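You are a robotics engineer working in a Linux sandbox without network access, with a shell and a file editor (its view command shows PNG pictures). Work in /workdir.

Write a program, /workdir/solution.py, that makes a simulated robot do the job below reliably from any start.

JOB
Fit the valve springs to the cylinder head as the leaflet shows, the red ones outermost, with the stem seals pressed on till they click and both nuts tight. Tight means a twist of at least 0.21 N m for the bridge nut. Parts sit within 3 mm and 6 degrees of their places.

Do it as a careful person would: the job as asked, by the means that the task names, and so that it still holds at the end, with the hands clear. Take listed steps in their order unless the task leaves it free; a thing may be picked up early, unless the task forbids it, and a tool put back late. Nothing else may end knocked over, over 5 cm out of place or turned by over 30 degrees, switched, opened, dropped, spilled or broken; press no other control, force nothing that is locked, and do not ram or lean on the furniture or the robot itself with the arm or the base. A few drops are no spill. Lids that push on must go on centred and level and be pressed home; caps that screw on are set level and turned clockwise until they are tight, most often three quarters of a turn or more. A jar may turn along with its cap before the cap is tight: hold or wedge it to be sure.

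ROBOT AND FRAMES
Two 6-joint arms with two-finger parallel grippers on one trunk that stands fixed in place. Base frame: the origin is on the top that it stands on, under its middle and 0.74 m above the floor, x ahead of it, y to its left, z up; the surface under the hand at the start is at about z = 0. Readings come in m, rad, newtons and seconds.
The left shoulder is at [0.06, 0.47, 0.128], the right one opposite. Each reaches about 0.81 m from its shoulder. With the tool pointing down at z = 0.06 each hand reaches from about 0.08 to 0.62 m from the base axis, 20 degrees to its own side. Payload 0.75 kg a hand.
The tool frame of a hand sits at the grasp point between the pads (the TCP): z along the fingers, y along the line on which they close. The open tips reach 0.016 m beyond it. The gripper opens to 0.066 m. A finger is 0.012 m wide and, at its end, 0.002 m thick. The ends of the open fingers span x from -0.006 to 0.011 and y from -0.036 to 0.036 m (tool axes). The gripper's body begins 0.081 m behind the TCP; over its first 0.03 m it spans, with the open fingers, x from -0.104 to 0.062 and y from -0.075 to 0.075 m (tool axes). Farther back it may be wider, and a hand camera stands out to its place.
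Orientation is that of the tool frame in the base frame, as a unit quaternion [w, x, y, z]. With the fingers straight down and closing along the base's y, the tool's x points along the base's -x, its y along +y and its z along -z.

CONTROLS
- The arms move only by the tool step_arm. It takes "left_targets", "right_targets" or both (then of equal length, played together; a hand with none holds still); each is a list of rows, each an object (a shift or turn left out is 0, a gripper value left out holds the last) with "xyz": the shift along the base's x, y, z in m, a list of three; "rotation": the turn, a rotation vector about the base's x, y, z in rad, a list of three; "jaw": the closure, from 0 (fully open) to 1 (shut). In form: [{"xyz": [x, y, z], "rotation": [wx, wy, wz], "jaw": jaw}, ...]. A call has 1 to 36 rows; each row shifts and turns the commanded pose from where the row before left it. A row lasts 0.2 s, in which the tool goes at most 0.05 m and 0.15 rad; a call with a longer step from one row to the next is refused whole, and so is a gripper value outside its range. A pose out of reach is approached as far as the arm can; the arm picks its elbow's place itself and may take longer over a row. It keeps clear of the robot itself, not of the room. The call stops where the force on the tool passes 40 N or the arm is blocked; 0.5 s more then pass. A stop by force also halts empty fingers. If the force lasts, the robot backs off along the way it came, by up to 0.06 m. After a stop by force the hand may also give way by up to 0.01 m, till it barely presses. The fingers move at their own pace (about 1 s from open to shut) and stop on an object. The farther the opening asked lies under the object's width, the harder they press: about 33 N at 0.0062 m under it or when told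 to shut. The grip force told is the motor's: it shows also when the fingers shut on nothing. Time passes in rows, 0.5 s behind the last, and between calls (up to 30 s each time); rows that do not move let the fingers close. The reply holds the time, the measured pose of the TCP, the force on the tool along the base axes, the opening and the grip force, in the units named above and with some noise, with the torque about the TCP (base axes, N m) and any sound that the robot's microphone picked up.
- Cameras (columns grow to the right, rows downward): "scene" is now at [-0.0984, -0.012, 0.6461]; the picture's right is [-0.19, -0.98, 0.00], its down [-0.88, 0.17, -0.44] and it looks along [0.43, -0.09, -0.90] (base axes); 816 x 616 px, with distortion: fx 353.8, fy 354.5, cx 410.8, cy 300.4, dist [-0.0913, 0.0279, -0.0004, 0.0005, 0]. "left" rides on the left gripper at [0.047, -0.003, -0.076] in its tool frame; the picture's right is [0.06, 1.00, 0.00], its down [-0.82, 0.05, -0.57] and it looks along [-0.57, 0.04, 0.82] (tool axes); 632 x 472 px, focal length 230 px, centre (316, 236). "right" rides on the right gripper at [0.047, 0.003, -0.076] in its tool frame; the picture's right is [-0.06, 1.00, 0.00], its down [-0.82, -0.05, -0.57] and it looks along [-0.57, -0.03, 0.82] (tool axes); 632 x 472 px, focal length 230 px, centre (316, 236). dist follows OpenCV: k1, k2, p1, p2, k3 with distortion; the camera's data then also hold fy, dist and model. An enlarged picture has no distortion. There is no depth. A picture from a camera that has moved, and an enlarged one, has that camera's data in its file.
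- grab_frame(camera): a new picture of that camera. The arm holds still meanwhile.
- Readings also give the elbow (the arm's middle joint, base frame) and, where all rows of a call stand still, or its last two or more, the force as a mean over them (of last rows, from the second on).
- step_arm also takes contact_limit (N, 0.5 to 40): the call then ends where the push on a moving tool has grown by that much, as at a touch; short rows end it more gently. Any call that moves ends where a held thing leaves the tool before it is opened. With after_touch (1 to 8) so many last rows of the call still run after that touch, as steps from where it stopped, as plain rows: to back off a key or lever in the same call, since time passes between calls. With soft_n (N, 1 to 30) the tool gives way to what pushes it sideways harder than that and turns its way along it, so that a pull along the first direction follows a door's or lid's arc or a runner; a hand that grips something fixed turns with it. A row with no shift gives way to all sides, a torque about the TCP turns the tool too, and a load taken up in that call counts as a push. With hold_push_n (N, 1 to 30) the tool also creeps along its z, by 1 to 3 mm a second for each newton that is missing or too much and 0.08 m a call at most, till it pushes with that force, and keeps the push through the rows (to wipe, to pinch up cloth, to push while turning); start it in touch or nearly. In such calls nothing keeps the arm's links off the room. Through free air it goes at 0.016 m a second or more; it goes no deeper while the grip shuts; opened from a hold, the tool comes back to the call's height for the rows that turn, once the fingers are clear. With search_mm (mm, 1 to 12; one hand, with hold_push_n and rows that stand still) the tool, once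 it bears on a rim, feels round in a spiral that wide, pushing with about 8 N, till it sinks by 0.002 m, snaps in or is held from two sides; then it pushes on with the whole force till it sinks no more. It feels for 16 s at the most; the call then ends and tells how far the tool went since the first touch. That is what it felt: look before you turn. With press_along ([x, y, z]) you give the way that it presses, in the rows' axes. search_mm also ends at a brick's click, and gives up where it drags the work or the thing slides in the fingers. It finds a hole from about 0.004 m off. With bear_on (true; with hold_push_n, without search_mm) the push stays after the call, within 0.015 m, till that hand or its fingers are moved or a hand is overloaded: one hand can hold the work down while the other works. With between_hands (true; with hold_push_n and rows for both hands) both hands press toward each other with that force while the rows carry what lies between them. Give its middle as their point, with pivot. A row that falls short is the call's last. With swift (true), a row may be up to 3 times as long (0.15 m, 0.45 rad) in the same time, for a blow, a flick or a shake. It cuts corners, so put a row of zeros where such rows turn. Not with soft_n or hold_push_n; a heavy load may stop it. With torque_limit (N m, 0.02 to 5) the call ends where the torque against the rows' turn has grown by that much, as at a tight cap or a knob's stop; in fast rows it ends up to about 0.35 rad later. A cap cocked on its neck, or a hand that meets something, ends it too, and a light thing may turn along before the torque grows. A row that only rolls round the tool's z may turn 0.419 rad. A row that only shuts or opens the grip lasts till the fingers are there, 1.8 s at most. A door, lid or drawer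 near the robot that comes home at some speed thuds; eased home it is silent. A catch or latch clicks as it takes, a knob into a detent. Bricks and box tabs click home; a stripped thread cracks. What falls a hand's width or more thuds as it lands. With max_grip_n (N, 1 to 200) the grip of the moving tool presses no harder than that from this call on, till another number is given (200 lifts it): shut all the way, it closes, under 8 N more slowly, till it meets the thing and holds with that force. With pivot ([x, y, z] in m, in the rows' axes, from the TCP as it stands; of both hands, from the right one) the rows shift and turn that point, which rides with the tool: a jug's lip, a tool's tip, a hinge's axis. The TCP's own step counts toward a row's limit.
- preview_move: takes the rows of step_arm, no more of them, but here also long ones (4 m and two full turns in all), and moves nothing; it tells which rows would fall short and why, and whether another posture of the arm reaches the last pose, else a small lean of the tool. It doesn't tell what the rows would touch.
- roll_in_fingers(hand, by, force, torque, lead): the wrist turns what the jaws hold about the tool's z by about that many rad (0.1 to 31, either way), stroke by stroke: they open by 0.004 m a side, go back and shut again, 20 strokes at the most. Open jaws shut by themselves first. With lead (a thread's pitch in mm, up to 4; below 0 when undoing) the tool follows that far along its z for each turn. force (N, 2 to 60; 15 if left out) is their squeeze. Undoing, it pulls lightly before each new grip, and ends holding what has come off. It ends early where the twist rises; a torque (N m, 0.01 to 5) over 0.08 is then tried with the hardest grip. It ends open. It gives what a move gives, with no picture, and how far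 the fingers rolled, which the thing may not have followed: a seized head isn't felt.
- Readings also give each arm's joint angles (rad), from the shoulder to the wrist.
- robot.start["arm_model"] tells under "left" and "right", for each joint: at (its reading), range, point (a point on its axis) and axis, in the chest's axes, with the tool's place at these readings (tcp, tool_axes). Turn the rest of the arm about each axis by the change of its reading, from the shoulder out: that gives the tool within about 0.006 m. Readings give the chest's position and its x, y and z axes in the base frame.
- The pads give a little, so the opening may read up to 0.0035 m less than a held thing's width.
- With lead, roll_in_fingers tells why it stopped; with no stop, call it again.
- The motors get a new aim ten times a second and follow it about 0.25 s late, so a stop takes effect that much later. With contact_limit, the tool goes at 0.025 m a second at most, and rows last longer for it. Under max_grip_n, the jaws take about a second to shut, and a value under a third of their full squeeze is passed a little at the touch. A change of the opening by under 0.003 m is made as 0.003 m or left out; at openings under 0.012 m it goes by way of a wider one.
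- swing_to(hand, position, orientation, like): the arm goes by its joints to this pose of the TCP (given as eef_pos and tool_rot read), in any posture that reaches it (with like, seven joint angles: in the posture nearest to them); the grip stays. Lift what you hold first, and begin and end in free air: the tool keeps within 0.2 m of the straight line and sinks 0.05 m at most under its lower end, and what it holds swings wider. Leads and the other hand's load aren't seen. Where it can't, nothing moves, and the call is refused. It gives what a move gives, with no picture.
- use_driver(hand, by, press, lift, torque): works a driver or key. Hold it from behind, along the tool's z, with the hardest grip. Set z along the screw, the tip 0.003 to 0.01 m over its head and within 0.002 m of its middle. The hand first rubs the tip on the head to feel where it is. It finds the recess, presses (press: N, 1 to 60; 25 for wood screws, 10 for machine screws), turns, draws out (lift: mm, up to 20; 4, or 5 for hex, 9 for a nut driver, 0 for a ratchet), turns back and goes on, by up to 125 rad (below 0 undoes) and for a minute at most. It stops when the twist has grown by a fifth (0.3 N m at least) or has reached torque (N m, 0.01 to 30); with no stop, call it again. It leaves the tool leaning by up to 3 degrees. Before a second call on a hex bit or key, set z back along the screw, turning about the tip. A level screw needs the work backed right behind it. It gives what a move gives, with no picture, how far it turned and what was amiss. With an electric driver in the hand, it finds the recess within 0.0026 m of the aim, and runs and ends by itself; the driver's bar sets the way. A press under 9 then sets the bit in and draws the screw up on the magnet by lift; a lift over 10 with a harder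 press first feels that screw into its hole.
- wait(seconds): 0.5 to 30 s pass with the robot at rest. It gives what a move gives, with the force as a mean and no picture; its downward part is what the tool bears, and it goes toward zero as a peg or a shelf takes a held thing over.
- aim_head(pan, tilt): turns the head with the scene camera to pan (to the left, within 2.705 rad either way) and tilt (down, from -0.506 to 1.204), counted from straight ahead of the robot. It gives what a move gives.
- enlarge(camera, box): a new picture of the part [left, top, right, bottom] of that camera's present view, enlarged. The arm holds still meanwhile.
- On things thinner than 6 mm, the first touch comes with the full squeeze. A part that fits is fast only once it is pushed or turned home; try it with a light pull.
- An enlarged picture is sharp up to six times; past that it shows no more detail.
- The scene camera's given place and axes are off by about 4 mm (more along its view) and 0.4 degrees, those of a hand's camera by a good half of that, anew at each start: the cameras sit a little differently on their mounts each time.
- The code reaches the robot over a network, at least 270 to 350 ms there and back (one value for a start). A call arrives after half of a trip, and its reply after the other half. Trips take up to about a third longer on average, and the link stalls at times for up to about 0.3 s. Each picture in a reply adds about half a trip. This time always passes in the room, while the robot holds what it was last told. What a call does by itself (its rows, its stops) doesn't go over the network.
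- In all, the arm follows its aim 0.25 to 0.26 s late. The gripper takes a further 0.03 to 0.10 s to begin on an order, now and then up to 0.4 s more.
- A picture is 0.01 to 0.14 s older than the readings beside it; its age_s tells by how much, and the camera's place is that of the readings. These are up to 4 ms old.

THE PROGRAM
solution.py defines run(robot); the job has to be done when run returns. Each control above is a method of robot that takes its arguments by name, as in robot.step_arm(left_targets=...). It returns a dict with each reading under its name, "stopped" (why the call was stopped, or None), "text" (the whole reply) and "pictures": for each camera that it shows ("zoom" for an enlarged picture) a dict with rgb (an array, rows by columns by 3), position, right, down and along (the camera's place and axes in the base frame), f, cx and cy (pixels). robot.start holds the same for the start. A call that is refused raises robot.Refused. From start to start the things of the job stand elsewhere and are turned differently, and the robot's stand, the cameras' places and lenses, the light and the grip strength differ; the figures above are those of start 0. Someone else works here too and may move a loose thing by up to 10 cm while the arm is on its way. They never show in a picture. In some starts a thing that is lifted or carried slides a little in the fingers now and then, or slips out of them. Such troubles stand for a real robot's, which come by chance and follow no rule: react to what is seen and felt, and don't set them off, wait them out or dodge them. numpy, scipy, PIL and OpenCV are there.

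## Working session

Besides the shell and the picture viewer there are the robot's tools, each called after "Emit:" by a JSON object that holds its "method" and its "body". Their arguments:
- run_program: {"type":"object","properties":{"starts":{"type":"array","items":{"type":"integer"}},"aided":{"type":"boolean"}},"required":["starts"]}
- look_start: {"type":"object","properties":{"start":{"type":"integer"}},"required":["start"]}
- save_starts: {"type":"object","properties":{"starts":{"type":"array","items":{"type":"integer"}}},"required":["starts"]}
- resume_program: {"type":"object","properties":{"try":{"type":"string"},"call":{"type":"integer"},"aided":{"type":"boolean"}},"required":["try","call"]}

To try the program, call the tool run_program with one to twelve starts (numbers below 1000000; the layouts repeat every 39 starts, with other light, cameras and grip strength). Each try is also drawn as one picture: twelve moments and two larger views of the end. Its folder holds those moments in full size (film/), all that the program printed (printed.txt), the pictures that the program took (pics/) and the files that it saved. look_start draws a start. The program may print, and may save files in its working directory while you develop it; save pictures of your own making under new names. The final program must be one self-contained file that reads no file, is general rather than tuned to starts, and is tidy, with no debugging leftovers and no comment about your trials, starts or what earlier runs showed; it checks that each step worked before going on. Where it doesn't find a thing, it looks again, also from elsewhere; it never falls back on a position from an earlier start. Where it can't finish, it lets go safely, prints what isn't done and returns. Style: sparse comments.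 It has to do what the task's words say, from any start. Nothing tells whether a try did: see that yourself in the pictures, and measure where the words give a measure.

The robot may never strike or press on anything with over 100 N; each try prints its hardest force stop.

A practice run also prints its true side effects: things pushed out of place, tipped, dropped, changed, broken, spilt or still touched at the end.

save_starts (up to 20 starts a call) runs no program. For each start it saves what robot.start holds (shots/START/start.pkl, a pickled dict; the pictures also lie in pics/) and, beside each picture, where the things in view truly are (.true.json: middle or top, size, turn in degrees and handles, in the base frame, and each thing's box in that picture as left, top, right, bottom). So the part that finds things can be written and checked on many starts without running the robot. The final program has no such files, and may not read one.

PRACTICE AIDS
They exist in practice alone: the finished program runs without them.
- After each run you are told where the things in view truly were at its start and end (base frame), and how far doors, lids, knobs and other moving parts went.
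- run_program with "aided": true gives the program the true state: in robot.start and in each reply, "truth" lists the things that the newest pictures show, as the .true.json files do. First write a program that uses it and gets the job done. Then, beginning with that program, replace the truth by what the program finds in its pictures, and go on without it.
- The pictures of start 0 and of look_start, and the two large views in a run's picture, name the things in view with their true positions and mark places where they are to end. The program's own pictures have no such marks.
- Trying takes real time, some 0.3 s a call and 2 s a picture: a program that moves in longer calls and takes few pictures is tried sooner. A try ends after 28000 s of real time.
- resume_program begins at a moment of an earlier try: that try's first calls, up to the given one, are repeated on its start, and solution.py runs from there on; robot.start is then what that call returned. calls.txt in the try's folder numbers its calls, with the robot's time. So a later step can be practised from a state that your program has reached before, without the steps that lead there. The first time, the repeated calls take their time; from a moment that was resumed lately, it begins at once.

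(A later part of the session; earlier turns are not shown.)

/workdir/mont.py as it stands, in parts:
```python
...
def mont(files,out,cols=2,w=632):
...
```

```bash
cd /workdir; cat cal.py; cat cal_head.py; cat mont.py; cat truth.py; cat solution.py
```

```text
import pickle,glob,sys
exec(open('/workdir/src/a_geom.py').read())
from scipy.optimize import least_squares
from mont import mont
class Shot:
    def __init__(s,p):
        s.rgb=p['rgb']; s.f=p['f']; s.c=np.array([p['cx'],p['cy']])-0.5
        s.pose=frame(Rotation.from_matrix(np.c_[p['right'],p['down'],p['along']]).as_matrix(),p['position'])
        s.img=cv2.GaussianBlur(s.rgb.astype(np.float32),(0,0),0.8)
    def px(s,P): return P[...,:2]/P[...,2:]*s.f+s.c
def edges(M,eye,gap=1.0):
    P=[];T=[];I=[]
    for k,(x,y,z,r) in enumerate(M.get('circles',[])):
        a=np.linspace(0,2*np.pi,M.get('nc',36),endpoint=False)
        P.append(np.c_[x+r*np.cos(a),y+r*np.sin(a),z+0*a]);T.append(np.c_[-np.sin(a),np.cos(a),0*a]);I+=[k]*len(a)
    for k,(x,y,r,z0,z1,n) in enumerate(M.get('walls',[])):
        d=eye[:2]-(x,y); b=np.arctan2(d[1],d[0]); c=np.arccos(min(1,r/np.linalg.norm(d)))
        for a in (b-c,b+c):
            z=z0+(z1-z0)*(np.arange(n)+0.5)/n
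            P.append(np.c_[0*z+x+r*np.cos(a),0*z+y+r*np.sin(a),z]);T.append(np.tile(UP,(n,1)));I+=[100+k]*n
    for k,(a,b,n) in enumerate(M.get('lines',[])):
        a=np.array(a,float);b=np.array(b,float);t=(np.arange(n)+1)/(n+1)
        P.append(a+t[:,None]*(b-a));T.append(np.tile(unit(b-a),(n,1)));I+=[200+k]*n
    return np.vstack(P),np.vstack(T),np.array(I)
def visible(M,P,eye,s=0.12):
    ok=np.ones(len(P),bool); d=eye-P
    for x,y,ri,ro,z0,z1 in M.get('solids',[]):
        ta=(z0+s-P[:,2])/d[:,2]; tb=(z1-s-P[:,2])/d[:,2]
        t0=np.maximum(np.minimum(ta,tb),0); t1=np.minimum(np.maximum(ta,tb),1)
        o=P[:,:2]-(x,y); tm=np.clip(-(o*d[:,:2]).sum(1)/(d[:,:2]**2).sum(1),t0,t1)
        rad=lambda t: np.linalg.norm(o+t[:,None]*d[:,:2],axis=1)
        ok&=~((t0<t1)&(rad(tm)<ro-s)&(np.maximum(rad(t0),rad(t1))>ri+s*(ri>0)))
    return ok
def match(sh,pose,M,reach,thr=3):
    eye=inv(pose)[:3,3]; P,T,I=edges(M,eye); ok=visible(M,P,eye)
    Q=carry(pose,P); uv=sh.px(Q); t=unit(sh.px(carry(pose,P+0.01*T))-uv); n=np.c_[-t[:,1],t[:,0]]
    H,W=sh.rgb.shape[:2]; ok&=(Q[:,2]>10)&(uv[:,0]>reach+2)&(uv[:,0]<W-reach-3)&(uv[:,1]>reach+2)&(uv[:,1]<H-reach-3)
    s=np.arange(-reach-1,reach+1.01,0.5); pr=0
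    for l in (-1,0,1):
        g=(uv[:,None]+s[None,:,None]*n[:,None]+l*t[:,None]).astype(np.float32)
        pr=pr+cv2.remap(sh.img,g[...,0],g[...,1],cv2.INTER_LINEAR)/3
    d=np.linalg.norm(pr[:,2:]-pr[:,:-2],axis=2); s=s[1:-1]
    pk=(d[:,1:-1]>=d[:,2:])&(d[:,1:-1]>d[:,:-2])
    sc=np.where(pk,np.sqrt(d[:,1:-1])*np.exp(-0.5*(s[1:-1]/(reach*0.6))**2),0); j=sc.argmax(1)+1; i=np.arange(len(j))
    a,b,c=d[i,j-1],d[i,j],d[i,j+1]; off=s[j]+0.25*(a-c)/np.minimum(a-2*b+c,-1e-6)
    ok&=(sc.max(1)>0)&(b>thr)&(pr.sum(2).max(1)>200)
    return dict(ok=ok,uv=uv+off[:,None]*n,n=n,I=I,P=P)
def resid(sh,pose,M,m):
    P,T,I=edges(M,inv(pose)[:3,3]); ok=m['ok']
    return ((sh.px(carry(pose,P[ok]))-m['uv'][ok])*m['n'][ok]).sum(1)
def fitpose(sh,pose,M,reaches):
    for r in reaches:
        m=match(sh,pose,M,r)
        x=least_squares(lambda x:resid(sh,twisted(pose,x*[1,1,1,.01,.01,.01]),M,m),np.zeros(6),loss='cauchy',f_scale=max(0.3,r/6)).x
        pose=twisted(pose,x*[1,1,1,.01,.01,.01])
    return pose
def draw(sh,pose,M,k=1):
    im=cv2.resize(sh.rgb[...,::-1],None,fx=k,fy=k,interpolation=cv2.INTER_CUBIC); eye=inv(pose)[:3,3]; P,T,I=edges(M,eye); ok=visible(M,P,eye)
    for u in (sh.px(carry(pose,P[ok]))+0.5)*k-0.5:
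        if abs(u).max()<5000: cv2.circle(im,tuple((u*16).round().astype(int).tolist()),12,(255,0,255),-1,cv2.LINE_AA,4)
    return im
def bundle(shots,poses,make,g,free,reaches):
    from scipy.sparse import lil_matrix
    for r in reaches:
        M=make(g); ms=[match(s,p,M,r) for s,p in zip(shots,poses)]; nf=len(free)
        def un(x): 
            h=dict(g); h.update({k:g[k]+x[i] for i,k in enumerate(free)})
            return h,[twisted(p,x[nf+6*i:nf+6*i+6]*[1,1,1,.01,.01,.01]) for i,p in enumerate(poses)]
        def f(x):
            h,ps=un(x); M=make(h)
            return np.concatenate([resid(s,p,M,m) for s,p,m in zip(shots,ps,ms)]+[x*0.01])
        n=[m['ok'].sum() for m in ms]; N=nf+6*len(shots); S=lil_matrix((sum(n)+N,N)); S[:,:nf]=1; o=0
        for i,k in enumerate(n): S[o:o+k,nf+6*i:nf+6*i+6]=1; o+=k
        for i in range(N): S[o+i,i]=1
        x=np.zeros(N)
        from scipy.optimize._numdiff import approx_derivative
        for it in range(5):
            e=f(x); J=approx_derivative(f,x,sparsity=S,abs_step=1e-4,method='2-point').toarray(); w=1/(1+(e/max(0.3,r/6))**2)
            x=x-np.linalg.solve(J.T@(J*w[:,None]),J.T@(w*e))
        g,poses=un(x); print(r,'med',np.median(abs(f(x))).round(3),{k:round(float(g[k]),2) for k in free})
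    return g,poses
def mm(T): return frame(T[:3,:3],T[:3,3]*1000)
def head(g):
    C=[];W=[];Ln=[];S=[]
    for y in (-75,-25,25,75):
        C+=[(0,y,g['seat_h'],g['seat_r']),(0,y,0,g['seat_r']),(0,y,g['guide_h'],g['guide_r']),(0,y,g['stem_h'],g['stem_rt'])]
        W+=[(0,y,g['guide_r'],3,13,4),(0,y,g['stem_r'],16,40,8)]
        S+=[(0,y,0,g['seat_r'],0,g['seat_h']),(0,y,0,g['guide_r'],0,g['guide_h']),(0,y,0,g['stem_r'],0,g['stem_h']-0.5)]
        c=[(g['lab_x']+a*g['lab_h'],y+b*g['lab_w'],g['lab_z']) for a,b in ((1,1),(1,-1),(-1,-1),(-1,1))]
        Ln+=[(c[i],c[(i+1)%4],12) for i in range(4)]
    for y in (-g['stud_y'],g['stud_y']):
        C+=[(0,y,g['stud_h'],g['stud_rt']),(0,y,0,g['stud_r'])]; W+=[(0,y,g['stud_r'],3,50,12),(0,y,g['thr_r'],56,66,4)]; S+=[(0,y,0,g['stud_r'],0,g['stud_h']-1)]
    return dict(circles=C,walls=W,lines=Ln,solids=S,nc=24)
G=dict(seat_h=2,seat_r=9,guide_h=14,guide_r=5.5,stem_h=42,stem_r=2.75,stem_rt=2.3,lab_x=-36,lab_h=6,lab_w=10,lab_z=0.1,stud_y=113,stud_h=69,stud_r=4,thr_r=4,stud_rt=3)
def label_pose(sh,guess):
    a=sh.img; R,Gc,B=a[...,0],a[...,1],a[...,2]; obj=[];img=[]
    for mask,ys in (((R-B>50)&(R-Gc>50),(-75,75)),((B-R>45)&(B-Gc>15),(-25,25))):
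        n,lab,st,ce=cv2.connectedComponentsWithStats(cv2.morphologyEx(mask.astype(np.uint8),cv2.MORPH_CLOSE,np.ones((7,7))))
        for y in ys:
            q=sh.px(carry(guess,[-36,y,0])); d=np.linalg.norm(ce-q,axis=1)+1e3*(st[:,4]<60); d[0]=1e9; k=d.argmin()
            if d[k]<0.13*sh.f and st[k,0]>0 and st[k,1]>0 and st[k,0]+st[k,2]<a.shape[1]: obj.append([-36,y,0]); img.append(ce[k])
    obj=np.array(obj,float); img=np.array(img)
    f=lambda x: np.r_[(sh.px(carry(twisted(guess,x),obj))-img).ravel(),x[:3]/10,x[3:]/0.05]
    return twisted(guess,least_squares(f,np.zeros(6)).x),len(obj)
from cal import *
L=pickle.load(open(glob.glob('runs/005*/log.pkl')[0],'rb'))
idx=[i for i,l in enumerate(L) if l[2]['pictures'] and i>=104 and i!=140]
shots=[];poses=[];keep=[]
Hd=frame(pos=(275,0,72))
for i in idx:
    sh=Shot(list(L[i][2]['pictures'].values())[0]); g=inv(mm(sh.pose))@Hd
    try: p,n=label_pose(sh,g)
    except Exception as e: print(i,'fail'); continue
    if n<2: print(i,n); continue
    M=head(G); p=fitpose(sh,p,dict(lines=M['lines'],circles=M['circles'][:16:4]),(8,5,3)); p=fitpose(sh,p,M,(4,3,2))
    e=resid(sh,p,M,match(sh,p,M,2)); print(i,n,len(e),np.median(abs(e)).round(2))
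    if np.median(abs(e))<0.45: shots.append(sh);poses.append(p);keep.append(i)
g,poses=bundle(shots,poses,head,G,[k for k in G if k!='lab_z'],(3,2,1.5,1.5))
mont([draw(s,p,head(g),2) for s,p in zip(shots,poses)][1:12:3],'tmp/m.png',2,900)
for i,s,p in zip(keep,shots,poses):
    cam=Hd@inv(p); d=twist(cam,mm(s.pose)); print(i,d[:3].round(1),np.degrees(d[3:]).round(2))
import sys,cv2,numpy as np,glob,os
def mont(files,out,cols=2,w=632):
    ims=[]
    for f in files:
        im=cv2.imread(f) if isinstance(f,str) else f
        h=int(w*0.75)
        s=min(w/im.shape[1],h/im.shape[0]); im2=cv2.resize(im,None,fx=s,fy=s,interpolation=cv2.INTER_AREA if s<1 else cv2.INTER_CUBIC)
        c=np.zeros((h,w,3),np.uint8); c[:im2.shape[0],:im2.shape[1]]=im2[:h,:w]
        if isinstance(f,str): cv2.putText(c,os.path.basename(f)[:-4],(4,14),0,0.5,(0,255,255),1)
        ims.append(c)
    while len(ims)%cols: ims.append(ims[0]*0)
    cv2.imwrite(out,np.vstack([np.hstack(ims[i:i+cols]) for i in range(0,len(ims),cols)]))
if __name__=='__main__':
    run=glob.glob('runs/%s*'%sys.argv[1])[0]; cols=int(sys.argv[2]); w=int(sys.argv[3])
    fs=[]
    for a in sys.argv[4:]:
        if '-' in a:
            lo,hi=map(int,a.split('-')); fs+=[f for f in sorted(glob.glob(run+'/pics/*.png'),key=lambda f:int(os.path.basename(f).split('_')[0])) if lo<=int(os.path.basename(f).split('_')[0])<=hi]
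        else: fs+=glob.glob(run+'/pics/%03d_*.png'%int(a))
    mont(fs,'tmp/m.png',cols,w)
import json,pickle
def things(s):
    T={}
    for c in ['scene','left','right']:
        for t in json.load(open(f'/workdir/shots/{s%39}/pics/000_{c}.true.json'))['things']:
            T[(t['name'],tuple(t['centre']))]=t
    return list(T.values())
import numpy as np, pickle, cv2, time, os
from scipy.spatial.transform import Rotation as Rot
DOWN=np.array([[-1.,0,0],[0,1,0],[0,0,-1]])
def rv(v): return Rot.from_rotvec(v).as_matrix()
def qm(q): return Rot.from_quat([q[1],q[2],q[3],q[0]]).as_matrix()
class Dev:
    def __init__(s,robot):
        s.r=robot; s.last=robot.start; s.log=[]; s.tag=''
    def call(s,name,**kw):
        t=time.time()
        r=getattr(s.r,name)(**kw)
        if 'left_eef_pos' in r: s.last=r
        q={k:v for k,v in r.items() if k!='pictures'}
        q['pictures']={c:{a:b for a,b in p.items()} for c,p in r.get('pictures',{}).items()}
        s.log.append((name,kw,q,s.tag,time.time()-t,{k:v for k,v in s.last.items() if k!='pictures'}))
        return r
    def save(s): pickle.dump(s.log,open('log.pkl','wb'))
    def pose(s,h): return np.array(s.last[h+'_eef_pos']), qm(s.last[h+'_tool_rot'])
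    def step(s,h,d,w=(0,0,0),n=1,**kw):
        row={'xyz':(np.array(d)/n).tolist(),'rotation':(np.array(w)/n).tolist()}
        return s.call('step_arm',**{h+'_targets':[row]*n},**kw)
    def go(s,h,p,R=DOWN,jaw=None,n_fix=1,step=0.04,**kw):
        for k in range(1+n_fix):
            p0,R0=s.pose(h)
            d=np.array(p)-p0; w=Rot.from_matrix(R@R0.T).as_rotvec()
            n=int(max(1,np.ceil(np.linalg.norm(d)/step),np.ceil(np.linalg.norm(w)/0.13)))
            row={'xyz':(d/n).tolist(),'rotation':(w/n).tolist()}
            if jaw is not None: row['jaw']=jaw
            s.call('step_arm',**{h+'_targets':[row]*n},**kw)
            p1,R1=s.pose(h)
            print('go',h,k,np.round((p1-p)*1000,1),np.round(np.degrees(Rot.from_matrix(R1@R.T).as_rotvec()),1),s.last['stopped'],s.last[h+'_wrist_force'],s.last['clock'], s.last['text'].split('clock')[0])
    def pic(s,cam,box=None):
        r=s.call('grab_frame',camera=cam) if box is None else s.call('enlarge',camera=cam,box=[float(b) for b in box])
        p=list(r['pictures'].values())[0]
        return p
    def zoom_at(s,cam,p,P,k=4):
        q=np.array(P)-p['position']; z=q@p['along']
        u=p['cx']+p['f']*(q@p['right'])/z; v=p['cy']+p['f']*(q@p['down'])/z
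        H,W=p['rgb'].shape[:2]; w=W/k/2; h=H/k/2
        u=np.clip(u,w,W-w); v=np.clip(v,h,H-h)
        return s.pic(cam,[u-w,v-h,u+w,v+h])
import itertools

import cv2
import numpy as np
from scipy import ndimage
from scipy.spatial.transform import Rotation

MM = 0.001
DEG = np.pi / 180
EX, EY, UP = np.eye(3)
DOWN = np.diag([-1.0, 1.0, -1.0])


# ---------------------------------------------------------------- geometry

def unit(v):
    return v / (np.linalg.norm(v, axis=-1, keepdims=True) + 1e-12)


def turn(vector):
    return Rotation.from_rotvec(vector).as_matrix()


def turn_vector(rot):
    return Rotation.from_matrix(rot).as_rotvec()


def frame(rot=np.eye(3), pos=(0, 0, 0)):
    pose = np.eye(4)
    pose[:3, :3], pose[:3, 3] = rot, pos
    return pose


def inv(pose):
    return frame(pose[:3, :3].T, -pose[:3, :3].T @ pose[:3, 3])


def carry(pose, points):
    return np.asarray(points) @ pose[:3, :3].T + pose[:3, 3]


def shifted(pose, by):
    return frame(pose[:3, :3], pose[:3, 3] + by)


def angle(a, b):
    return np.arccos(np.clip(unit(a) @ unit(b), -1, 1))


def shortest_turn(a, b):
    normal = np.cross(a, b)
    if np.linalg.norm(normal) < 1e-9:
        normal = np.cross(a, (0.6, 0.64, 0.48))
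    return turn(unit(normal) * angle(a, b))


def axis_frame(axis, pos):
    return frame(shortest_turn(UP, axis), pos)


def twist(goal, pose):
    """Shift and turn that take pose to goal."""
    return np.r_[goal[:3, 3] - pose[:3, 3], turn_vector(goal[:3, :3] @ pose[:3, :3].T)]


def twisted(pose, by):
    return frame(turn(by[3:]) @ pose[:3, :3], pose[:3, 3] + by[:3])
UPPER,BEND,FORE,WRIST=0.30585,0.19596,0.300,0.1997
def Rz(a): c,s=np.cos(a),np.sin(a); return np.array([[c,-s,0],[s,c,0],[0,0,1]])
def Ry(a): c,s=np.cos(a),np.sin(a); return np.array([[c,0,s],[0,1,0],[-s,0,c]])
def sh(h): return np.array([0.06,0.47 if h=='left' else -0.47,0.128])
def fk(h,q):
    A=Rz(q[0]); e=sh(h)+A@Ry(q[1]+BEND)@UP*UPPER; B=A@Ry(q[1]+q[2]); w=e+B[:,2]*FORE
    R=B@Rz(q[3])@Ry(q[4])@Rz(q[5]); return frame(R,w+R[:,2]*WRIST)
def ik(h,T):
    w=T[:3,3]-T[:3,2]*WRIST-sh(h); r=np.hypot(w[0],w[1]); d=np.linalg.norm(w)
    q1=np.arctan2(w[1],w[0]); el=np.arccos(np.clip((d*d-UPPER**2-FORE**2)/(2*UPPER*FORE),-1,1))
    a=np.arctan2(r,w[2])-np.arctan2(FORE*np.sin(el),UPPER+FORE*np.cos(el))
    M=(Rz(q1)@Ry(a+el)).T@T[:3,:3]
    return np.array([q1,a-BEND,el+BEND,np.arctan2(M[1,2],M[0,2]),np.arccos(M[2,2]),np.arctan2(M[2,1],-M[2,0])])
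def jac(h,q):
    T=fk(h,q); return np.array([twist(fk(h,q+1e-6*e),T)/1e-6 for e in np.eye(6)]).T
def qm(q): return Rotation.from_quat([q[1],q[2],q[3],q[0]]).as_matrix()
def read(r,h):
    s=-1 if h=='left' else 1
    return frame(qm(r[h+'_tool_rot']),r[h+'_eef_pos']), np.array(r[h+'_joint angles'])[[0,1,3,4,5,6]]*[s,1,1,s,1,s]
def park(d):
    for h,s in (('left',1),('right',-1)):
        p,_=d.pose(h); d.go(h,[0.27,0.45*s,0.28],n_fix=0)
def run(robot):
    d=Dev(robot); park(d)
    T=robot.start['truth']; T=T['things'] if isinstance(T,dict) else T
    d.truth=T
    robot.aim_head(pan=0.0,tilt=0.95)
    s=d.pic('scene')
    odd=[t for t in T if (t['tilt']>35 and 'seal' not in t['name']) or t['name']=='spring bridge']
    for t in odd:
        c=np.array(t['centre']); h='left' if c[1]>0 else 'right'; d.tag=t
        d.zoom_at('scene',s,c,6)
        for yaw,pitch in ((0,0),(1.2,0.3),(-1.2,0.3)):
            R=rv([0,0,yaw])@rv([0,-pitch,0])@DOWN
            p=c-R[:,2]*0.075+R[:,0]*-0.01
            if abs(c[1])<0.25: 
                if yaw: continue
                p[2]=0.11
            d.go(h,d.pose(h)[0]*[1,1,0]+[0,0,0.2],d.pose(h)[1],n_fix=0)
            d.go(h,[p[0],p[1],0.2],R,n_fix=0); d.go(h,p,R,n_fix=0)
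            w=d.pic(h); d.zoom_at(h,w,c,4 if 'bridge'!=t['name'][-6:] else 1.6)
        d.go(h,d.pose(h)[0]*[1,1,0]+[0,0,0.2],d.pose(h)[1],n_fix=0)
        d.go(h,[0.27,0.45*np.sign(c[1]),0.28],n_fix=0)
    for h,sg in (('right',-1),('left',1)):
        d.go(h,[0.12,0.2*sg,0.25],n_fix=0); d.go(h,[0.1,0.2*sg,0.15],rv([0,0.3,0])@DOWN,n_fix=0)
        for j in (0,0.3,0.6,0.8,1):
            d.tag=('jaw',h,j); d.call('step_arm',**{h+'_targets':[{'jaw':j}]}); print(j,d.last[h+'_grip_width'],d.last['clock']); d.pic(h); 
            if h=='right': d.pic(h,[196,110,436,290])
        d.call('step_arm',**{h+'_targets':[{'jaw':0}]})
        d.go(h,[0.12,0.2*sg,0.25],n_fix=0)
        if h=='right':
            P=np.array([0.16,-0.0,0.3]); v=unit(P-s['position']); z=np.array([0,1.0,0])
            for x in (v,-np.cross(z,v)):
                R=np.c_[x,np.cross(z,x),z]; d.tag=('side',); d.go(h,P,R); d.zoom_at('scene',s,P-z*0.09,2.6); d.zoom_at('scene',s,P-z*0.02,6)
            d.go(h,[0.16,-0.25,0.25],n_fix=0)
        d.go(h,[0.27,0.45*sg,0.28],n_fix=0)
    d.save()
```

```bash
cd /workdir; python3 - <<'E'
import pickle,glob
for r in ('010_start10','010_start31','010_start33','010_start2'):
    L=pickle.load(open(f'runs/{r}/log.pkl','rb'))
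    print(r)
    k=0
    for i,l in enumerate(L):
        if l[2]['pictures']:
            t=l[3]
            print('  ',i,l[0],l[1].get('camera'), (t['name'],t['tilt'],t['centre']) if isinstance(t,dict) else t)
E
ls runs/010_start10/pics | head -70
```

```text
010_start10
   2 grab_frame scene 
   3 enlarge scene ('blue valve spring', 90, [0.336, 0.351, 0.013])
   7 grab_frame left ('blue valve spring', 90, [0.336, 0.351, 0.013])
   8 enlarge left ('blue valve spring', 90, [0.336, 0.351, 0.013])
   12 grab_frame left ('blue valve spring', 90, [0.336, 0.351, 0.013])
   13 enlarge left ('blue valve spring', 90, [0.336, 0.351, 0.013])
   17 grab_frame left ('blue valve spring', 90, [0.336, 0.351, 0.013])
   18 enlarge left ('blue valve spring', 90, [0.336, 0.351, 0.013])
   21 enlarge scene ('red valve spring', 66, [0.234, 0.204, 0.019])
   25 grab_frame left ('red valve spring', 66, [0.234, 0.204, 0.019])
   26 enlarge left ('red valve spring', 66, [0.234, 0.204, 0.019])
   29 enlarge scene ('spring bridge', 0, [0.315, -0.281, 0.019])
   33 grab_frame right ('spring bridge', 0, [0.315, -0.281, 0.019])
   34 enlarge right ('spring bridge', 0, [0.315, -0.281, 0.019])
   38 grab_frame right ('spring bridge', 0, [0.315, -0.281, 0.019])
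   39 enlarge right ('spring bridge', 0, [0.315, -0.281, 0.019])
   43 grab_frame right ('spring bridge', 0, [0.315, -0.281, 0.019])
   44 enlarge right ('spring bridge', 0, [0.315, -0.281, 0.019])
   47 enlarge scene ('bridge nut', 90, [0.166, -0.361, 0.015])
   51 grab_frame right ('bridge nut', 90, [0.166, -0.361, 0.015])
   52 enlarge right ('bridge nut', 90, [0.166, -0.361, 0.015])
   56 grab_frame right ('bridge nut', 90, [0.166, -0.361, 0.015])
   57 enlarge right ('bridge nut', 90, [0.166, -0.361, 0.015])
   61 grab_frame right ('bridge nut', 90, [0.166, -0.361, 0.015])
   62 enlarge right ('bridge nut', 90, [0.166, -0.361, 0.015])
   65 enlarge scene ('bridge nut', 180, [0.142, -0.264, 0.008])
   69 grab_frame right ('bridge nut', 180, [0.142, -0.264, 0.008])
   70 enlarge right ('bridge nut', 180, [0.142, -0.264, 0.008])
   74 grab_frame right ('bridge nut', 180, [0.142, -0.264, 0.008])
   75 enlarge right ('bridge nut', 180, [0.142, -0.264, 0.008])
   79 grab_frame right ('bridge nut', 180, [0.142, -0.264, 0.008])
   80 enlarge right ('bridge nut', 180, [0.142, -0.264, 0.008])
   86 grab_frame right ('jaw', 'right', 0)
   87 enlarge right ('jaw', 'right', 0)
   89 grab_frame right ('jaw', 'right', 0.3)
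   90 enlarge right ('jaw', 'right', 0.3)
   92 grab_frame right ('jaw', 'right', 0.6)
   93 enlarge right ('jaw', 'right', 0.6)
   95 grab_frame right ('jaw', 'right', 0.8)
   96 enlarge right ('jaw', 'right', 0.8)
   98 grab_frame right ('jaw', 'right', 1)
   99 enlarge right ('jaw', 'right', 1)
   104 enlarge scene ('side',)
   105 enlarge scene ('side',)
   108 enlarge scene ('side',)
   109 enlarge scene ('side',)
   115 grab_frame left ('jaw', 'left', 0)
   117 grab_frame left ('jaw', 'left', 0.3)
   119 grab_frame left ('jaw', 'left', 0.6)
   121 grab_frame left ('jaw', 'left', 0.8)
   123 grab_frame left ('jaw', 'left', 1)
010_start31
   2 grab_frame scene 
   3 enlarge scene ('spring retainer', 180, [0.473, -0.324, 0.005])
   7 grab_frame right ('spring retainer', 180, [0.473, -0.324, 0.005])
   8 enlarge right ('spring retainer', 180, [0.473, -0.324, 0.005])
   12 grab_frame right ('spring retainer', 180, [0.473, -0.324, 0.005])
   13 enlarge right ('spring retainer', 180, [0.473, -0.324, 0.005])
   17 grab_frame right ('spring retainer', 180, [0.473, -0.324, 0.005])
   18 enlarge right ('spring retainer', 180, [0.473, -0.324, 0.005])
   21 enlarge scene ('spring bridge', 0, [0.43, -0.493, 0.019])
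   25 grab_frame right ('spring bridge', 0, [0.43, -0.493, 0.019])
   26 enlarge right ('spring bridge', 0, [0.43, -0.493, 0.019])
   30 grab_frame right ('spring bridge', 0, [0.43, -0.493, 0.019])
   31 enlarge right ('spring bridge', 0, [0.43, -0.493, 0.019])
   35 grab_frame right ('spring bridge', 0, [0.43, -0.493, 0.019])
   36 enlarge right ('spring bridge', 0, [0.43, -0.493, 0.019])
   42 grab_frame right ('jaw', 'right', 0)
   43 enlarge right ('jaw', 'right', 0)
   45 grab_frame right ('jaw', 'right', 0.3)
   46 enlarge right ('jaw', 'right', 0.3)
   48 grab_frame right ('jaw', 'right', 0.6)
   49 enlarge right ('jaw', 'right', 0.6)
   51 grab_frame right ('jaw', 'right', 0.8)
   52 enlarge right ('jaw', 'right', 0.8)
   54 grab_frame right ('jaw', 'right', 1)
   55 enlarge right ('jaw', 'right', 1)
   60 enlarge scene ('side',)
   61 enlarge scene ('side',)
   64 enlarge scene ('side',)
   65 enlarge scene ('side',)
   71 grab_frame left ('jaw', 'left', 0)
   73 grab_frame left ('jaw', 'left', 0.3)
   75 grab_frame left ('jaw', 'left', 0.6)
   77 grab_frame left ('jaw', 'left', 0.8)
   79 grab_frame left ('jaw', 'left', 1)
010_start33
   2 grab_frame scene 
   3 enlarge scene ('spring retainer', 72, [0.229, -0.278, 0.012])
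   7 grab_frame right ('spring retainer', 72, [0.229, -0.278, 0.012])
   8 enlarge right ('spring retainer', 72, [0.229, -0.278, 0.012])
   12 grab_frame right ('spring retainer', 72, [0.229, -0.278, 0.012])
   13 enlarge right ('spring retainer', 72, [0.229, -0.278, 0.012])
   17 grab_frame right ('spring retainer', 72, [0.229, -0.278, 0.012])
   18 enlarge right ('spring retainer', 72, [0.229, -0.278, 0.012])
   21 enlarge scene ('blue valve spring', 90, [0.204, 0.111, 0.013])
   25 grab_frame left ('blue valve spring', 90, [0.204, 0.111, 0.013])
   26 enlarge left ('blue valve spring', 90, [0.204, 0.111, 0.013])
   29 enlarge scene ('spring bridge', 0, [0.37, -0.365, 0.019])
   33 grab_frame right ('spring bridge', 0, [0.37, -0.365, 0.019])
   34 enlarge right ('spring bridge', 0, [0.37, -0.365, 0.019])
   38 grab_frame right ('spring bridge', 0, [0.37, -0.365, 0.019])
   39 enlarge right ('spring bridge', 0, [0.37, -0.365, 0.019])
   43 grab_frame right ('spring bridge', 0, [0.37, -0.365, 0.019])
   44 enlarge right ('spring bridge', 0, [0.37, -0.365, 0.019])
   50 grab_frame right ('jaw', 'right', 0)
   51 enlarge right ('jaw', 'right', 0)
   53 grab_frame right ('jaw', 'right', 0.3)
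   54 enlarge right ('jaw', 'right', 0.3)
   56 grab_frame right ('jaw', 'right', 0.6)
   57 enlarge right ('jaw', 'right', 0.6)
   59 grab_frame right ('jaw', 'right', 0.8)
   60 enlarge right ('jaw', 'right', 0.8)
   62 grab_frame right ('jaw', 'right', 1)
   63 enlarge right ('jaw', 'right', 1)
   68 enlarge scene ('side',)
   69 enlarge scene ('side',)
   72 enlarge scene ('side',)
   73 enlarge scene ('side',)
   79 grab_frame left ('jaw', 'left', 0)
   81 grab_frame left ('jaw', 'left', 0.3)
   83 grab_frame left ('jaw', 'left', 0.6)
   85 grab_frame left ('jaw', 'left', 0.8)
   87 grab_frame left ('jaw', 'left', 1)
010_start2
   2 grab_frame scene 
   3 enlarge scene ('red valve spring', 90, [0.427, 0.182, 0.013])
   7 grab_frame left ('red valve spring', 90, [0.427, 0.182, 0.013])
   8 enlarge left ('red valve spring', 90, [0.427, 0.182, 0.013])
   11 enlarge scene ('blue valve spring', 90, [0.287, 0.372, 0.013])
   15 grab_frame left ('blue valve spring', 90, [0.287, 0.372, 0.013])
   16 enlarge left ('blue valve spring', 90, [0.287, 0.372, 0.013])
   20 grab_frame left ('blue valve spring', 90, [0.287, 0.372, 0.013])
   21 enlarge left ('blue valve spring', 90, [0.287, 0.372, 0.013])
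   25 grab_frame left ('blue valve spring', 90, [0.287, 0.372, 0.013])
   26 enlarge left ('blue valve spring', 90, [0.287, 0.372, 0.013])
   29 enlarge scene ('red valve spring', 68, [0.296, 0.107, 0.019])
   33 grab_frame left ('red valve spring', 68, [0.296, 0.107, 0.019])
   34 enlarge left ('red valve spring', 68, [0.296, 0.107, 0.019])
   37 enlarge scene ('spring bridge', 41, [0.451, -0.493, 0.015])
   41 grab_frame right ('spring bridge', 41, [0.451, -0.493, 0.015])
   42 enlarge right ('spring bridge', 41, [0.451, -0.493, 0.015])
   46 grab_frame right ('spring bridge', 41, [0.451, -0.493, 0.015])
   47 enlarge right ('spring bridge', 41, [0.451, -0.493, 0.015])
   51 grab_frame right ('spring bridge', 41, [0.451, -0.493, 0.015])
   52 enlarge right ('spring bridge', 41, [0.451, -0.493, 0.015])
   55 enlarge scene ('bridge nut', 61, [0.274, -0.46, 0.014])
   59 grab_frame right ('bridge nut', 61, [0.274, -0.46, 0.014])
   60 enlarge right ('bridge nut', 61, [0.274, -0.46, 0.014])
   64 grab_frame right ('bridge nut', 61, [0.274, -0.46, 0.014])
   65 enlarge right ('bridge nut', 61, [0.274, -0.46, 0.014])
   69 grab_frame right ('bridge nut', 61, [0.274, -0.46, 0.014])
   70 enlarge right ('bridge nut', 61, [0.274, -0.46, 0.014])
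   76 grab_frame right ('jaw', 'right', 0)
   77 enlarge right ('jaw', 'right', 0)
   79 grab_frame right ('jaw', 'right', 0.3)
   80 enlarge right ('jaw', 'right', 0.3)
   82 grab_frame right ('jaw', 'right', 0.6)
   83 enlarge right ('jaw', 'right', 0.6)
   85 grab_frame right ('jaw', 'right', 0.8)
   86 enlarge right ('jaw', 'right', 0.8)
   88 grab_frame right ('jaw', 'right', 1)
   89 enlarge right ('jaw', 'right', 1)
   94 enlarge scene ('side',)
   95 enlarge scene ('side',)
   98 enlarge scene ('side',)
   99 enlarge scene ('side',)
   105 grab_frame left ('jaw', 'left', 0)
   107 grab_frame left ('jaw', 'left', 0.3)
   109 grab_frame left ('jaw', 'left', 0.6)
   111 grab_frame left ('jaw', 'left', 0.8)
   113 grab_frame left ('jaw', 'left', 1)
000_left.json
000_left.png
000_right.json
000_right.png
000_scene.json
000_scene.png
004_scene.json
004_scene.png
005_zoom.json
005_zoom.png
010_left.json
010_left.png
011_zoom.json
011_zoom.png
016_left.json
016_left.png
017_zoom.json
017_zoom.png
022_left.json
022_left.png
023_zoom.json
023_zoom.png
027_zoom.json
027_zoom.png
032_left.json
032_left.png
033_zoom.json
033_zoom.png
036_zoom.json
036_zoom.png
041_right.json
041_right.png
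042_zoom.json
042_zoom.png
047_right.json
047_right.png
048_zoom.json
048_zoom.png
054_right.json
054_right.png
055_zoom.json
055_zoom.png
059_zoom.json
059_zoom.png
063_right.json
063_right.png
065_zoom.json
065_zoom.png
070_right.json
070_right.png
071_zoom.json
071_zoom.png
076_right.json
076_right.png
077_zoom.json
077_zoom.png
081_zoom.json
081_zoom.png
086_right.json
086_right.png
087_zoom.json
087_zoom.png
092_right.json
092_right.png
093_zoom.json
093_zoom.png
098_right.json
098_right.png
099_zoom.json
099_zoom.png
```

```bash
cd /workdir; cat > lg.py <<'E'
import pickle,glob,sys,cv2
from mont import mont
_c={}
def log(r):
    if r not in _c: _c[r]=pickle.load(open(glob.glob(f'/workdir/runs/{r}*/log.pkl')[0],'rb'))
    return _c[r]
def pic(r,i): return list(log(r)[i][2]['pictures'].values())[0]
def bgr(r,i): return pic(r,i)['rgb'][...,::-1].copy()
E
python3 - <<'E'
from lg import *
mont([bgr('010_start10',i) for i in (52,57,62,70,75,80)]+[bgr('010_start31',i) for i in (8,13)]+[bgr('010_start33',8)],'tmp/m.png',3,600)
mont([bgr('010_start10',i) for i in (86,92,98,93,99,105,109,104,108)],'tmp/m2.png',3,600)
E
```

```text
(no output)
```

View /workdir/tmp/m.png

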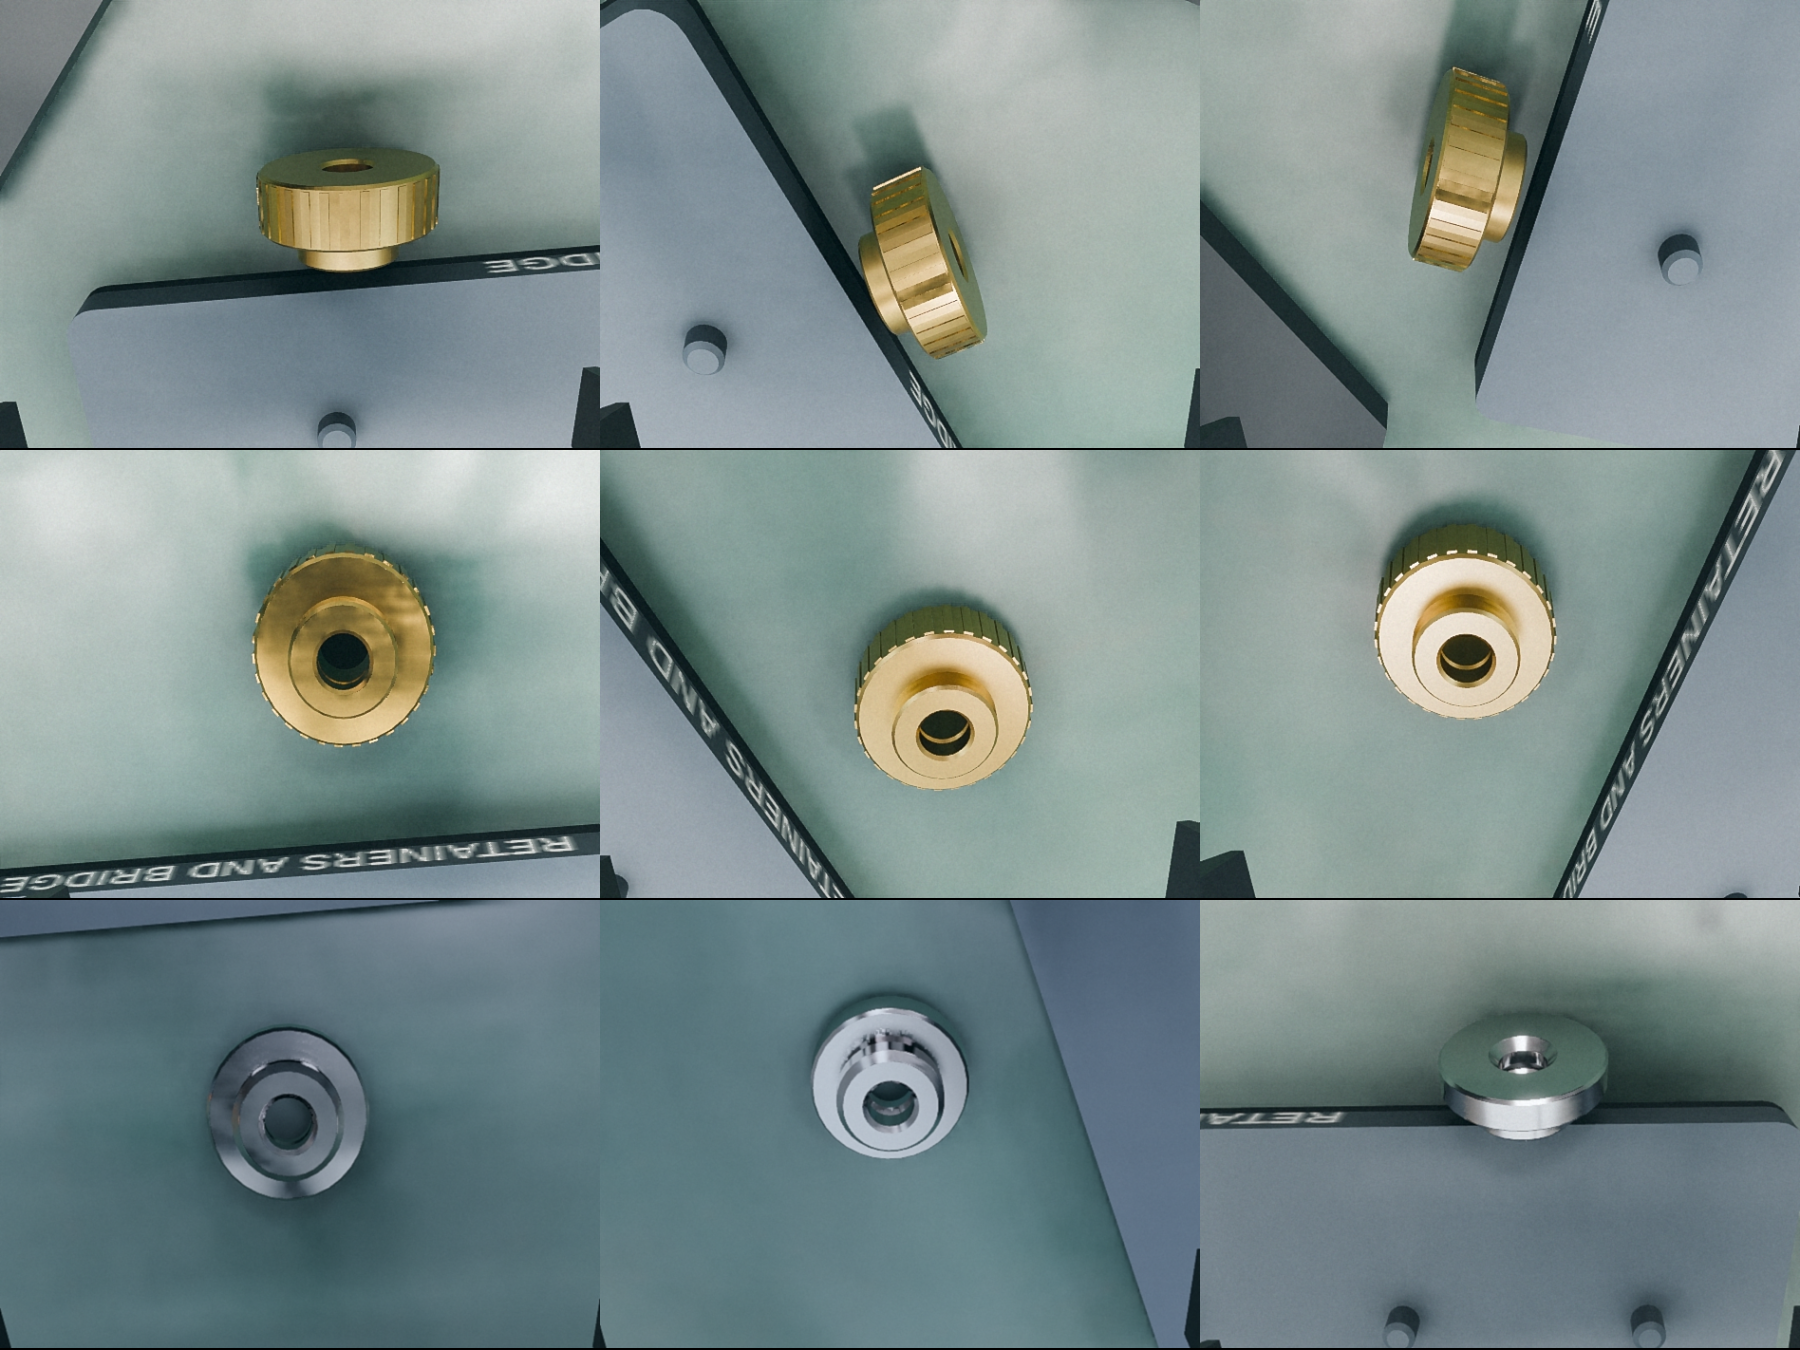

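View /workdir/tmp/m2.png

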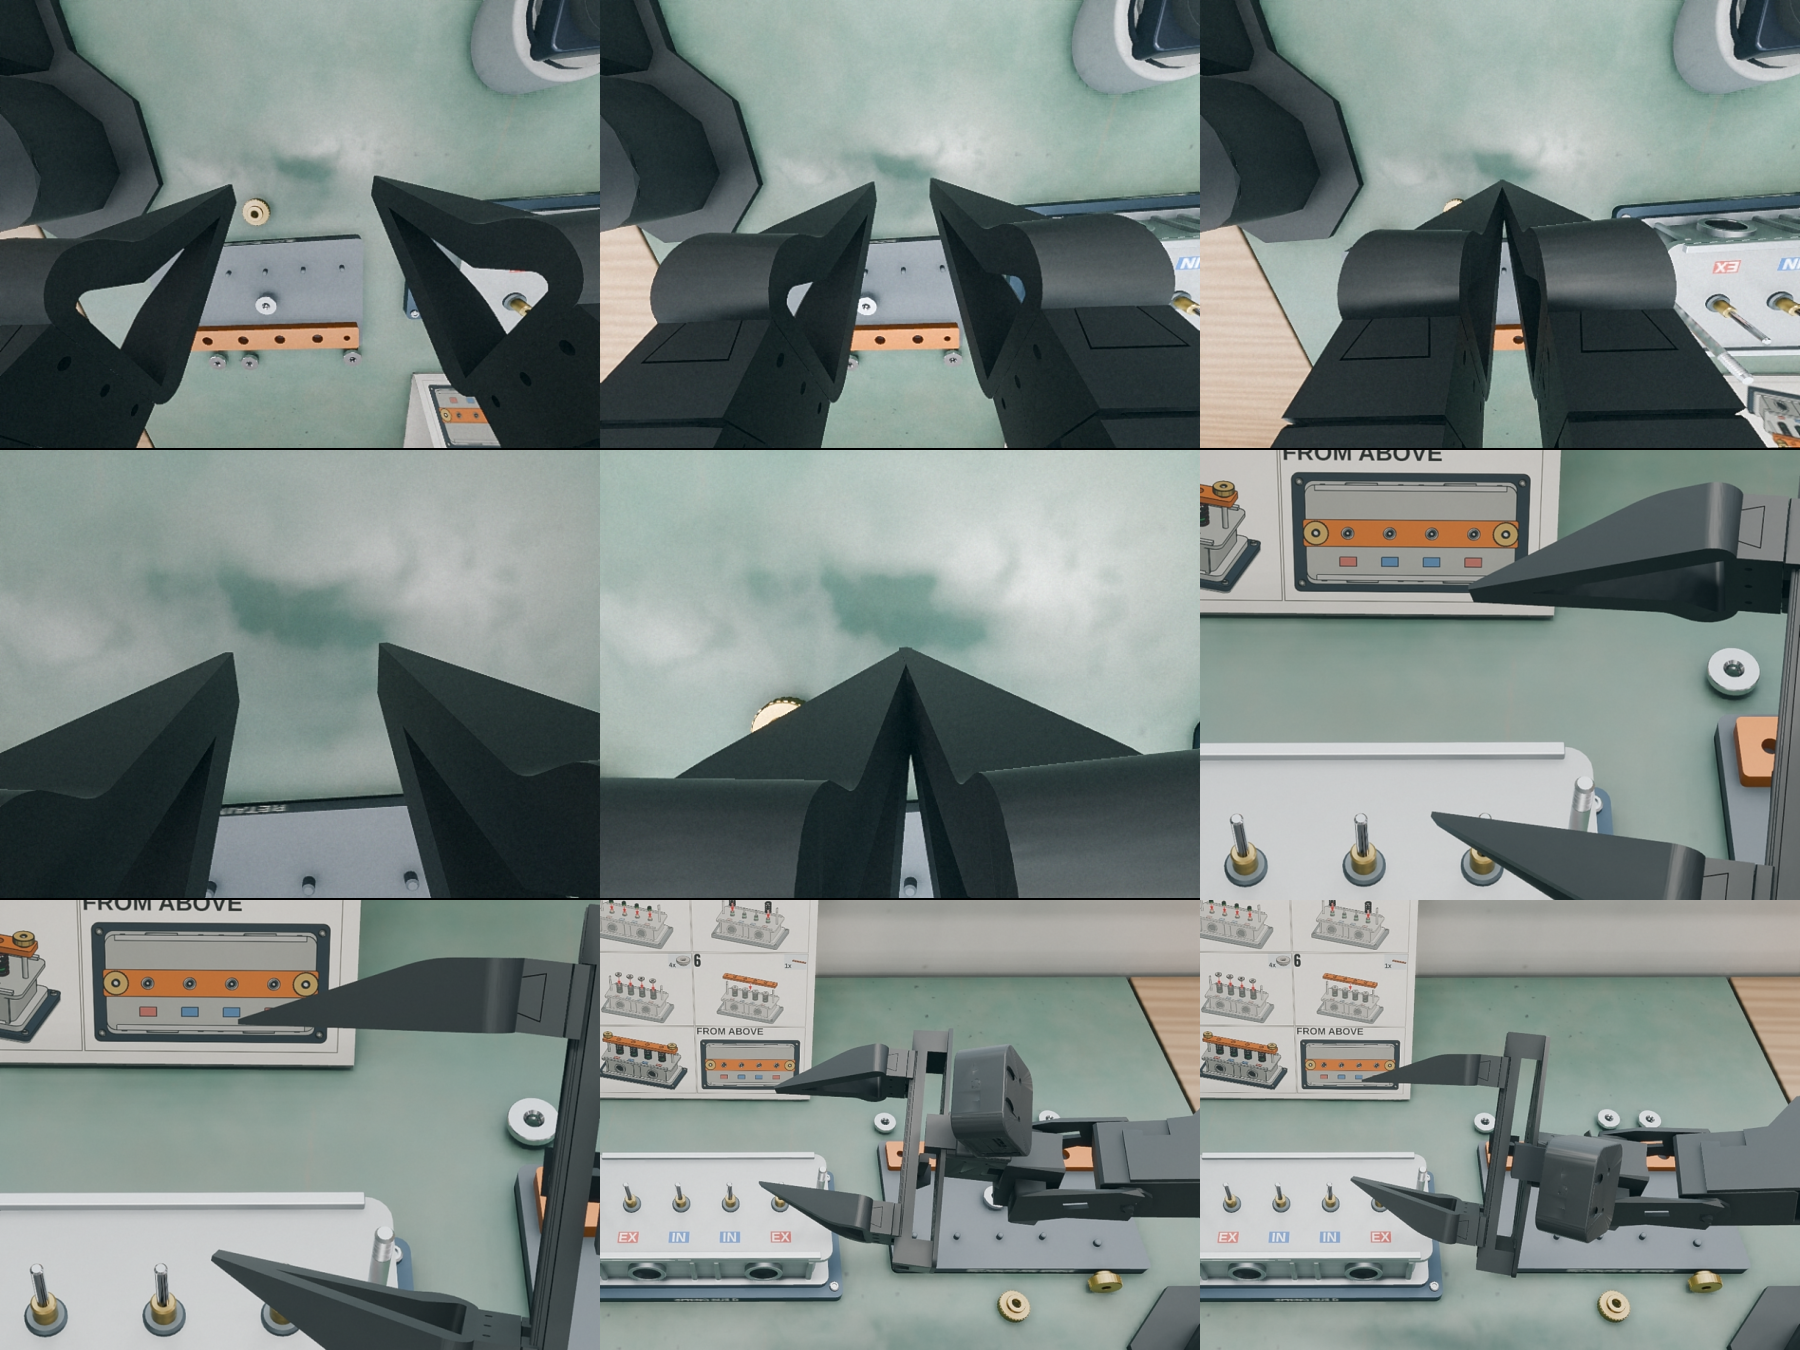

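```bash
cd /workdir; python3 - <<'E'
from lg import *
import numpy as np
L=log('005')
for i,l in enumerate(L):
    if l[2]['pictures']:
        p=list(l[2]['pictures'].values())[0]
        print(i,l[1].get('camera'),round(p['f']),np.round(p['position'],3),np.round(p['along'],2))
E
```

```text
3 right 346 [ 0.227 -0.023  0.254] [ 0.57 -0.03 -0.82]
7 right 346 [ 0.227 -0.023  0.254] [ 0.57 -0.03 -0.82]
11 right 346 [ 0.227 -0.022  0.256] [ 0.57 -0.03 -0.82]
15 right 346 [ 0.228 -0.022  0.256] [ 0.57 -0.03 -0.82]
19 right 346 [ 0.226 -0.022  0.255] [ 0.57 -0.03 -0.82]
23 right 346 [ 0.223 -0.022  0.252] [ 0.57 -0.04 -0.82]
27 right 346 [ 0.22  -0.022  0.253] [ 0.57 -0.04 -0.82]
31 right 346 [ 0.22  -0.022  0.255] [ 0.57 -0.04 -0.82]
35 right 346 [ 0.22  -0.021  0.256] [ 0.58 -0.03 -0.82]
39 right 346 [ 0.221 -0.02   0.26 ] [ 0.58 -0.03 -0.82]
43 right 346 [ 0.222 -0.018  0.26 ] [ 0.58 -0.03 -0.82]
47 right 346 [ 0.222 -0.018  0.261] [ 0.58 -0.03 -0.81]
51 right 346 [ 0.222 -0.019  0.256] [ 0.58 -0.03 -0.82]
55 right 346 [ 0.223 -0.022  0.254] [ 0.57 -0.04 -0.82]
59 right 346 [ 0.222 -0.025  0.253] [ 0.57 -0.04 -0.82]
63 right 346 [ 0.222 -0.026  0.254] [ 0.57 -0.04 -0.82]
67 right 346 [ 0.222 -0.025  0.26 ] [ 0.58 -0.03 -0.82]
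71 right 346 [ 0.223 -0.024  0.262] [ 0.58 -0.03 -0.81]
75 right 346 [ 0.223 -0.024  0.267] [ 0.58 -0.03 -0.82]
79 right 346 [ 0.223 -0.023  0.266] [ 0.58 -0.02 -0.81]
83 right 346 [ 0.223 -0.023  0.261] [ 0.58 -0.02 -0.81]
87 right 346 [ 0.224 -0.022  0.26 ] [ 0.58 -0.02 -0.81]
91 right 346 [ 0.223 -0.023  0.256] [ 0.58 -0.02 -0.81]
95 right 346 [ 0.223 -0.024  0.256] [ 0.58 -0.03 -0.82]
99 right 346 [ 0.223 -0.024  0.258] [ 0.58 -0.03 -0.82]
104 right 230 [ 0.226 -0.071  0.245] [ 0.57 -0.03 -0.82]
105 right 346 [ 0.226 -0.071  0.245] [ 0.57 -0.03 -0.82]
108 right 230 [ 0.231 -0.114  0.255] [ 0.57 -0.03 -0.82]
109 right 346 [ 0.231 -0.114  0.255] [ 0.57 -0.03 -0.82]
112 right 230 [ 0.238 -0.102  0.255] [ 0.46  0.35 -0.82]
113 right 346 [ 0.238 -0.102  0.255] [ 0.46  0.35 -0.82]
116 right 230 [ 0.267 -0.116  0.252] [ 0.13  0.56 -0.82]
117 right 346 [ 0.267 -0.116  0.252] [ 0.13  0.56 -0.82]
120 right 230 [ 0.239 -0.036  0.251] [ 0.41 -0.4  -0.82]
121 right 346 [ 0.239 -0.036  0.251] [ 0.41 -0.4  -0.82]
124 right 230 [0.271 0.027 0.256] [ 0.06 -0.57 -0.82]
125 right 346 [0.271 0.027 0.256] [ 0.06 -0.57 -0.82]
128 right 230 [ 0.224 -0.049  0.224] [ 0.9  -0.02 -0.44]
129 right 346 [ 0.224 -0.049  0.224] [ 0.9  -0.02 -0.44]
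132 right 230 [0.224 0.002 0.24 ] [ 0.57  0.29 -0.77]
133 right 346 [0.224 0.002 0.24 ] [ 0.57  0.29 -0.77]
136 right 230 [ 0.204 -0.078  0.319] [ 0.58 -0.03 -0.81]
137 right 346 [ 0.204 -0.078  0.319] [ 0.58 -0.03 -0.81]
140 scene 354 [-0.086  0.     0.657] [ 0.58  0.   -0.81]
141 scene 1389 [-0.086  0.     0.657] [ 0.58  0.   -0.81]
142 scene 2090 [-0.086  0.     0.657] [ 0.58  0.   -0.81]
143 scene 2089 [-0.086  0.     0.657] [ 0.58  0.   -0.81]
146 left 230 [0.227 0.066 0.275] [ 0.58  0.03 -0.82]
147 left 346 [0.227 0.066 0.275] [ 0.58  0.03 -0.82]
150 left 230 [0.229 0.018 0.246] [ 0.57  0.03 -0.82]
151 left 346 [0.229 0.018 0.246] [ 0.57  0.03 -0.82]
154 left 230 [0.237 0.1   0.257] [ 0.46 -0.35 -0.82]
155 left 346 [0.237 0.1   0.257] [ 0.46 -0.35 -0.82]
158 left 230 [0.221 0.048 0.22 ] [ 0.89  0.04 -0.45]
159 left 346 [0.221 0.047 0.22 ] [ 0.89  0.04 -0.45]
162 left 230 [ 0.223 -0.004  0.24 ] [ 0.57 -0.29 -0.77]
163 left 346 [ 0.223 -0.004  0.24 ] [ 0.57 -0.29 -0.77]
```

```bash
cd /workdir; python3 - <<'E'
from lg import *
mont([bgr('005',i) for i in (117,125,129,136,141,142)],'tmp/m.png',2,900)
E
```

```text
(no output)
```

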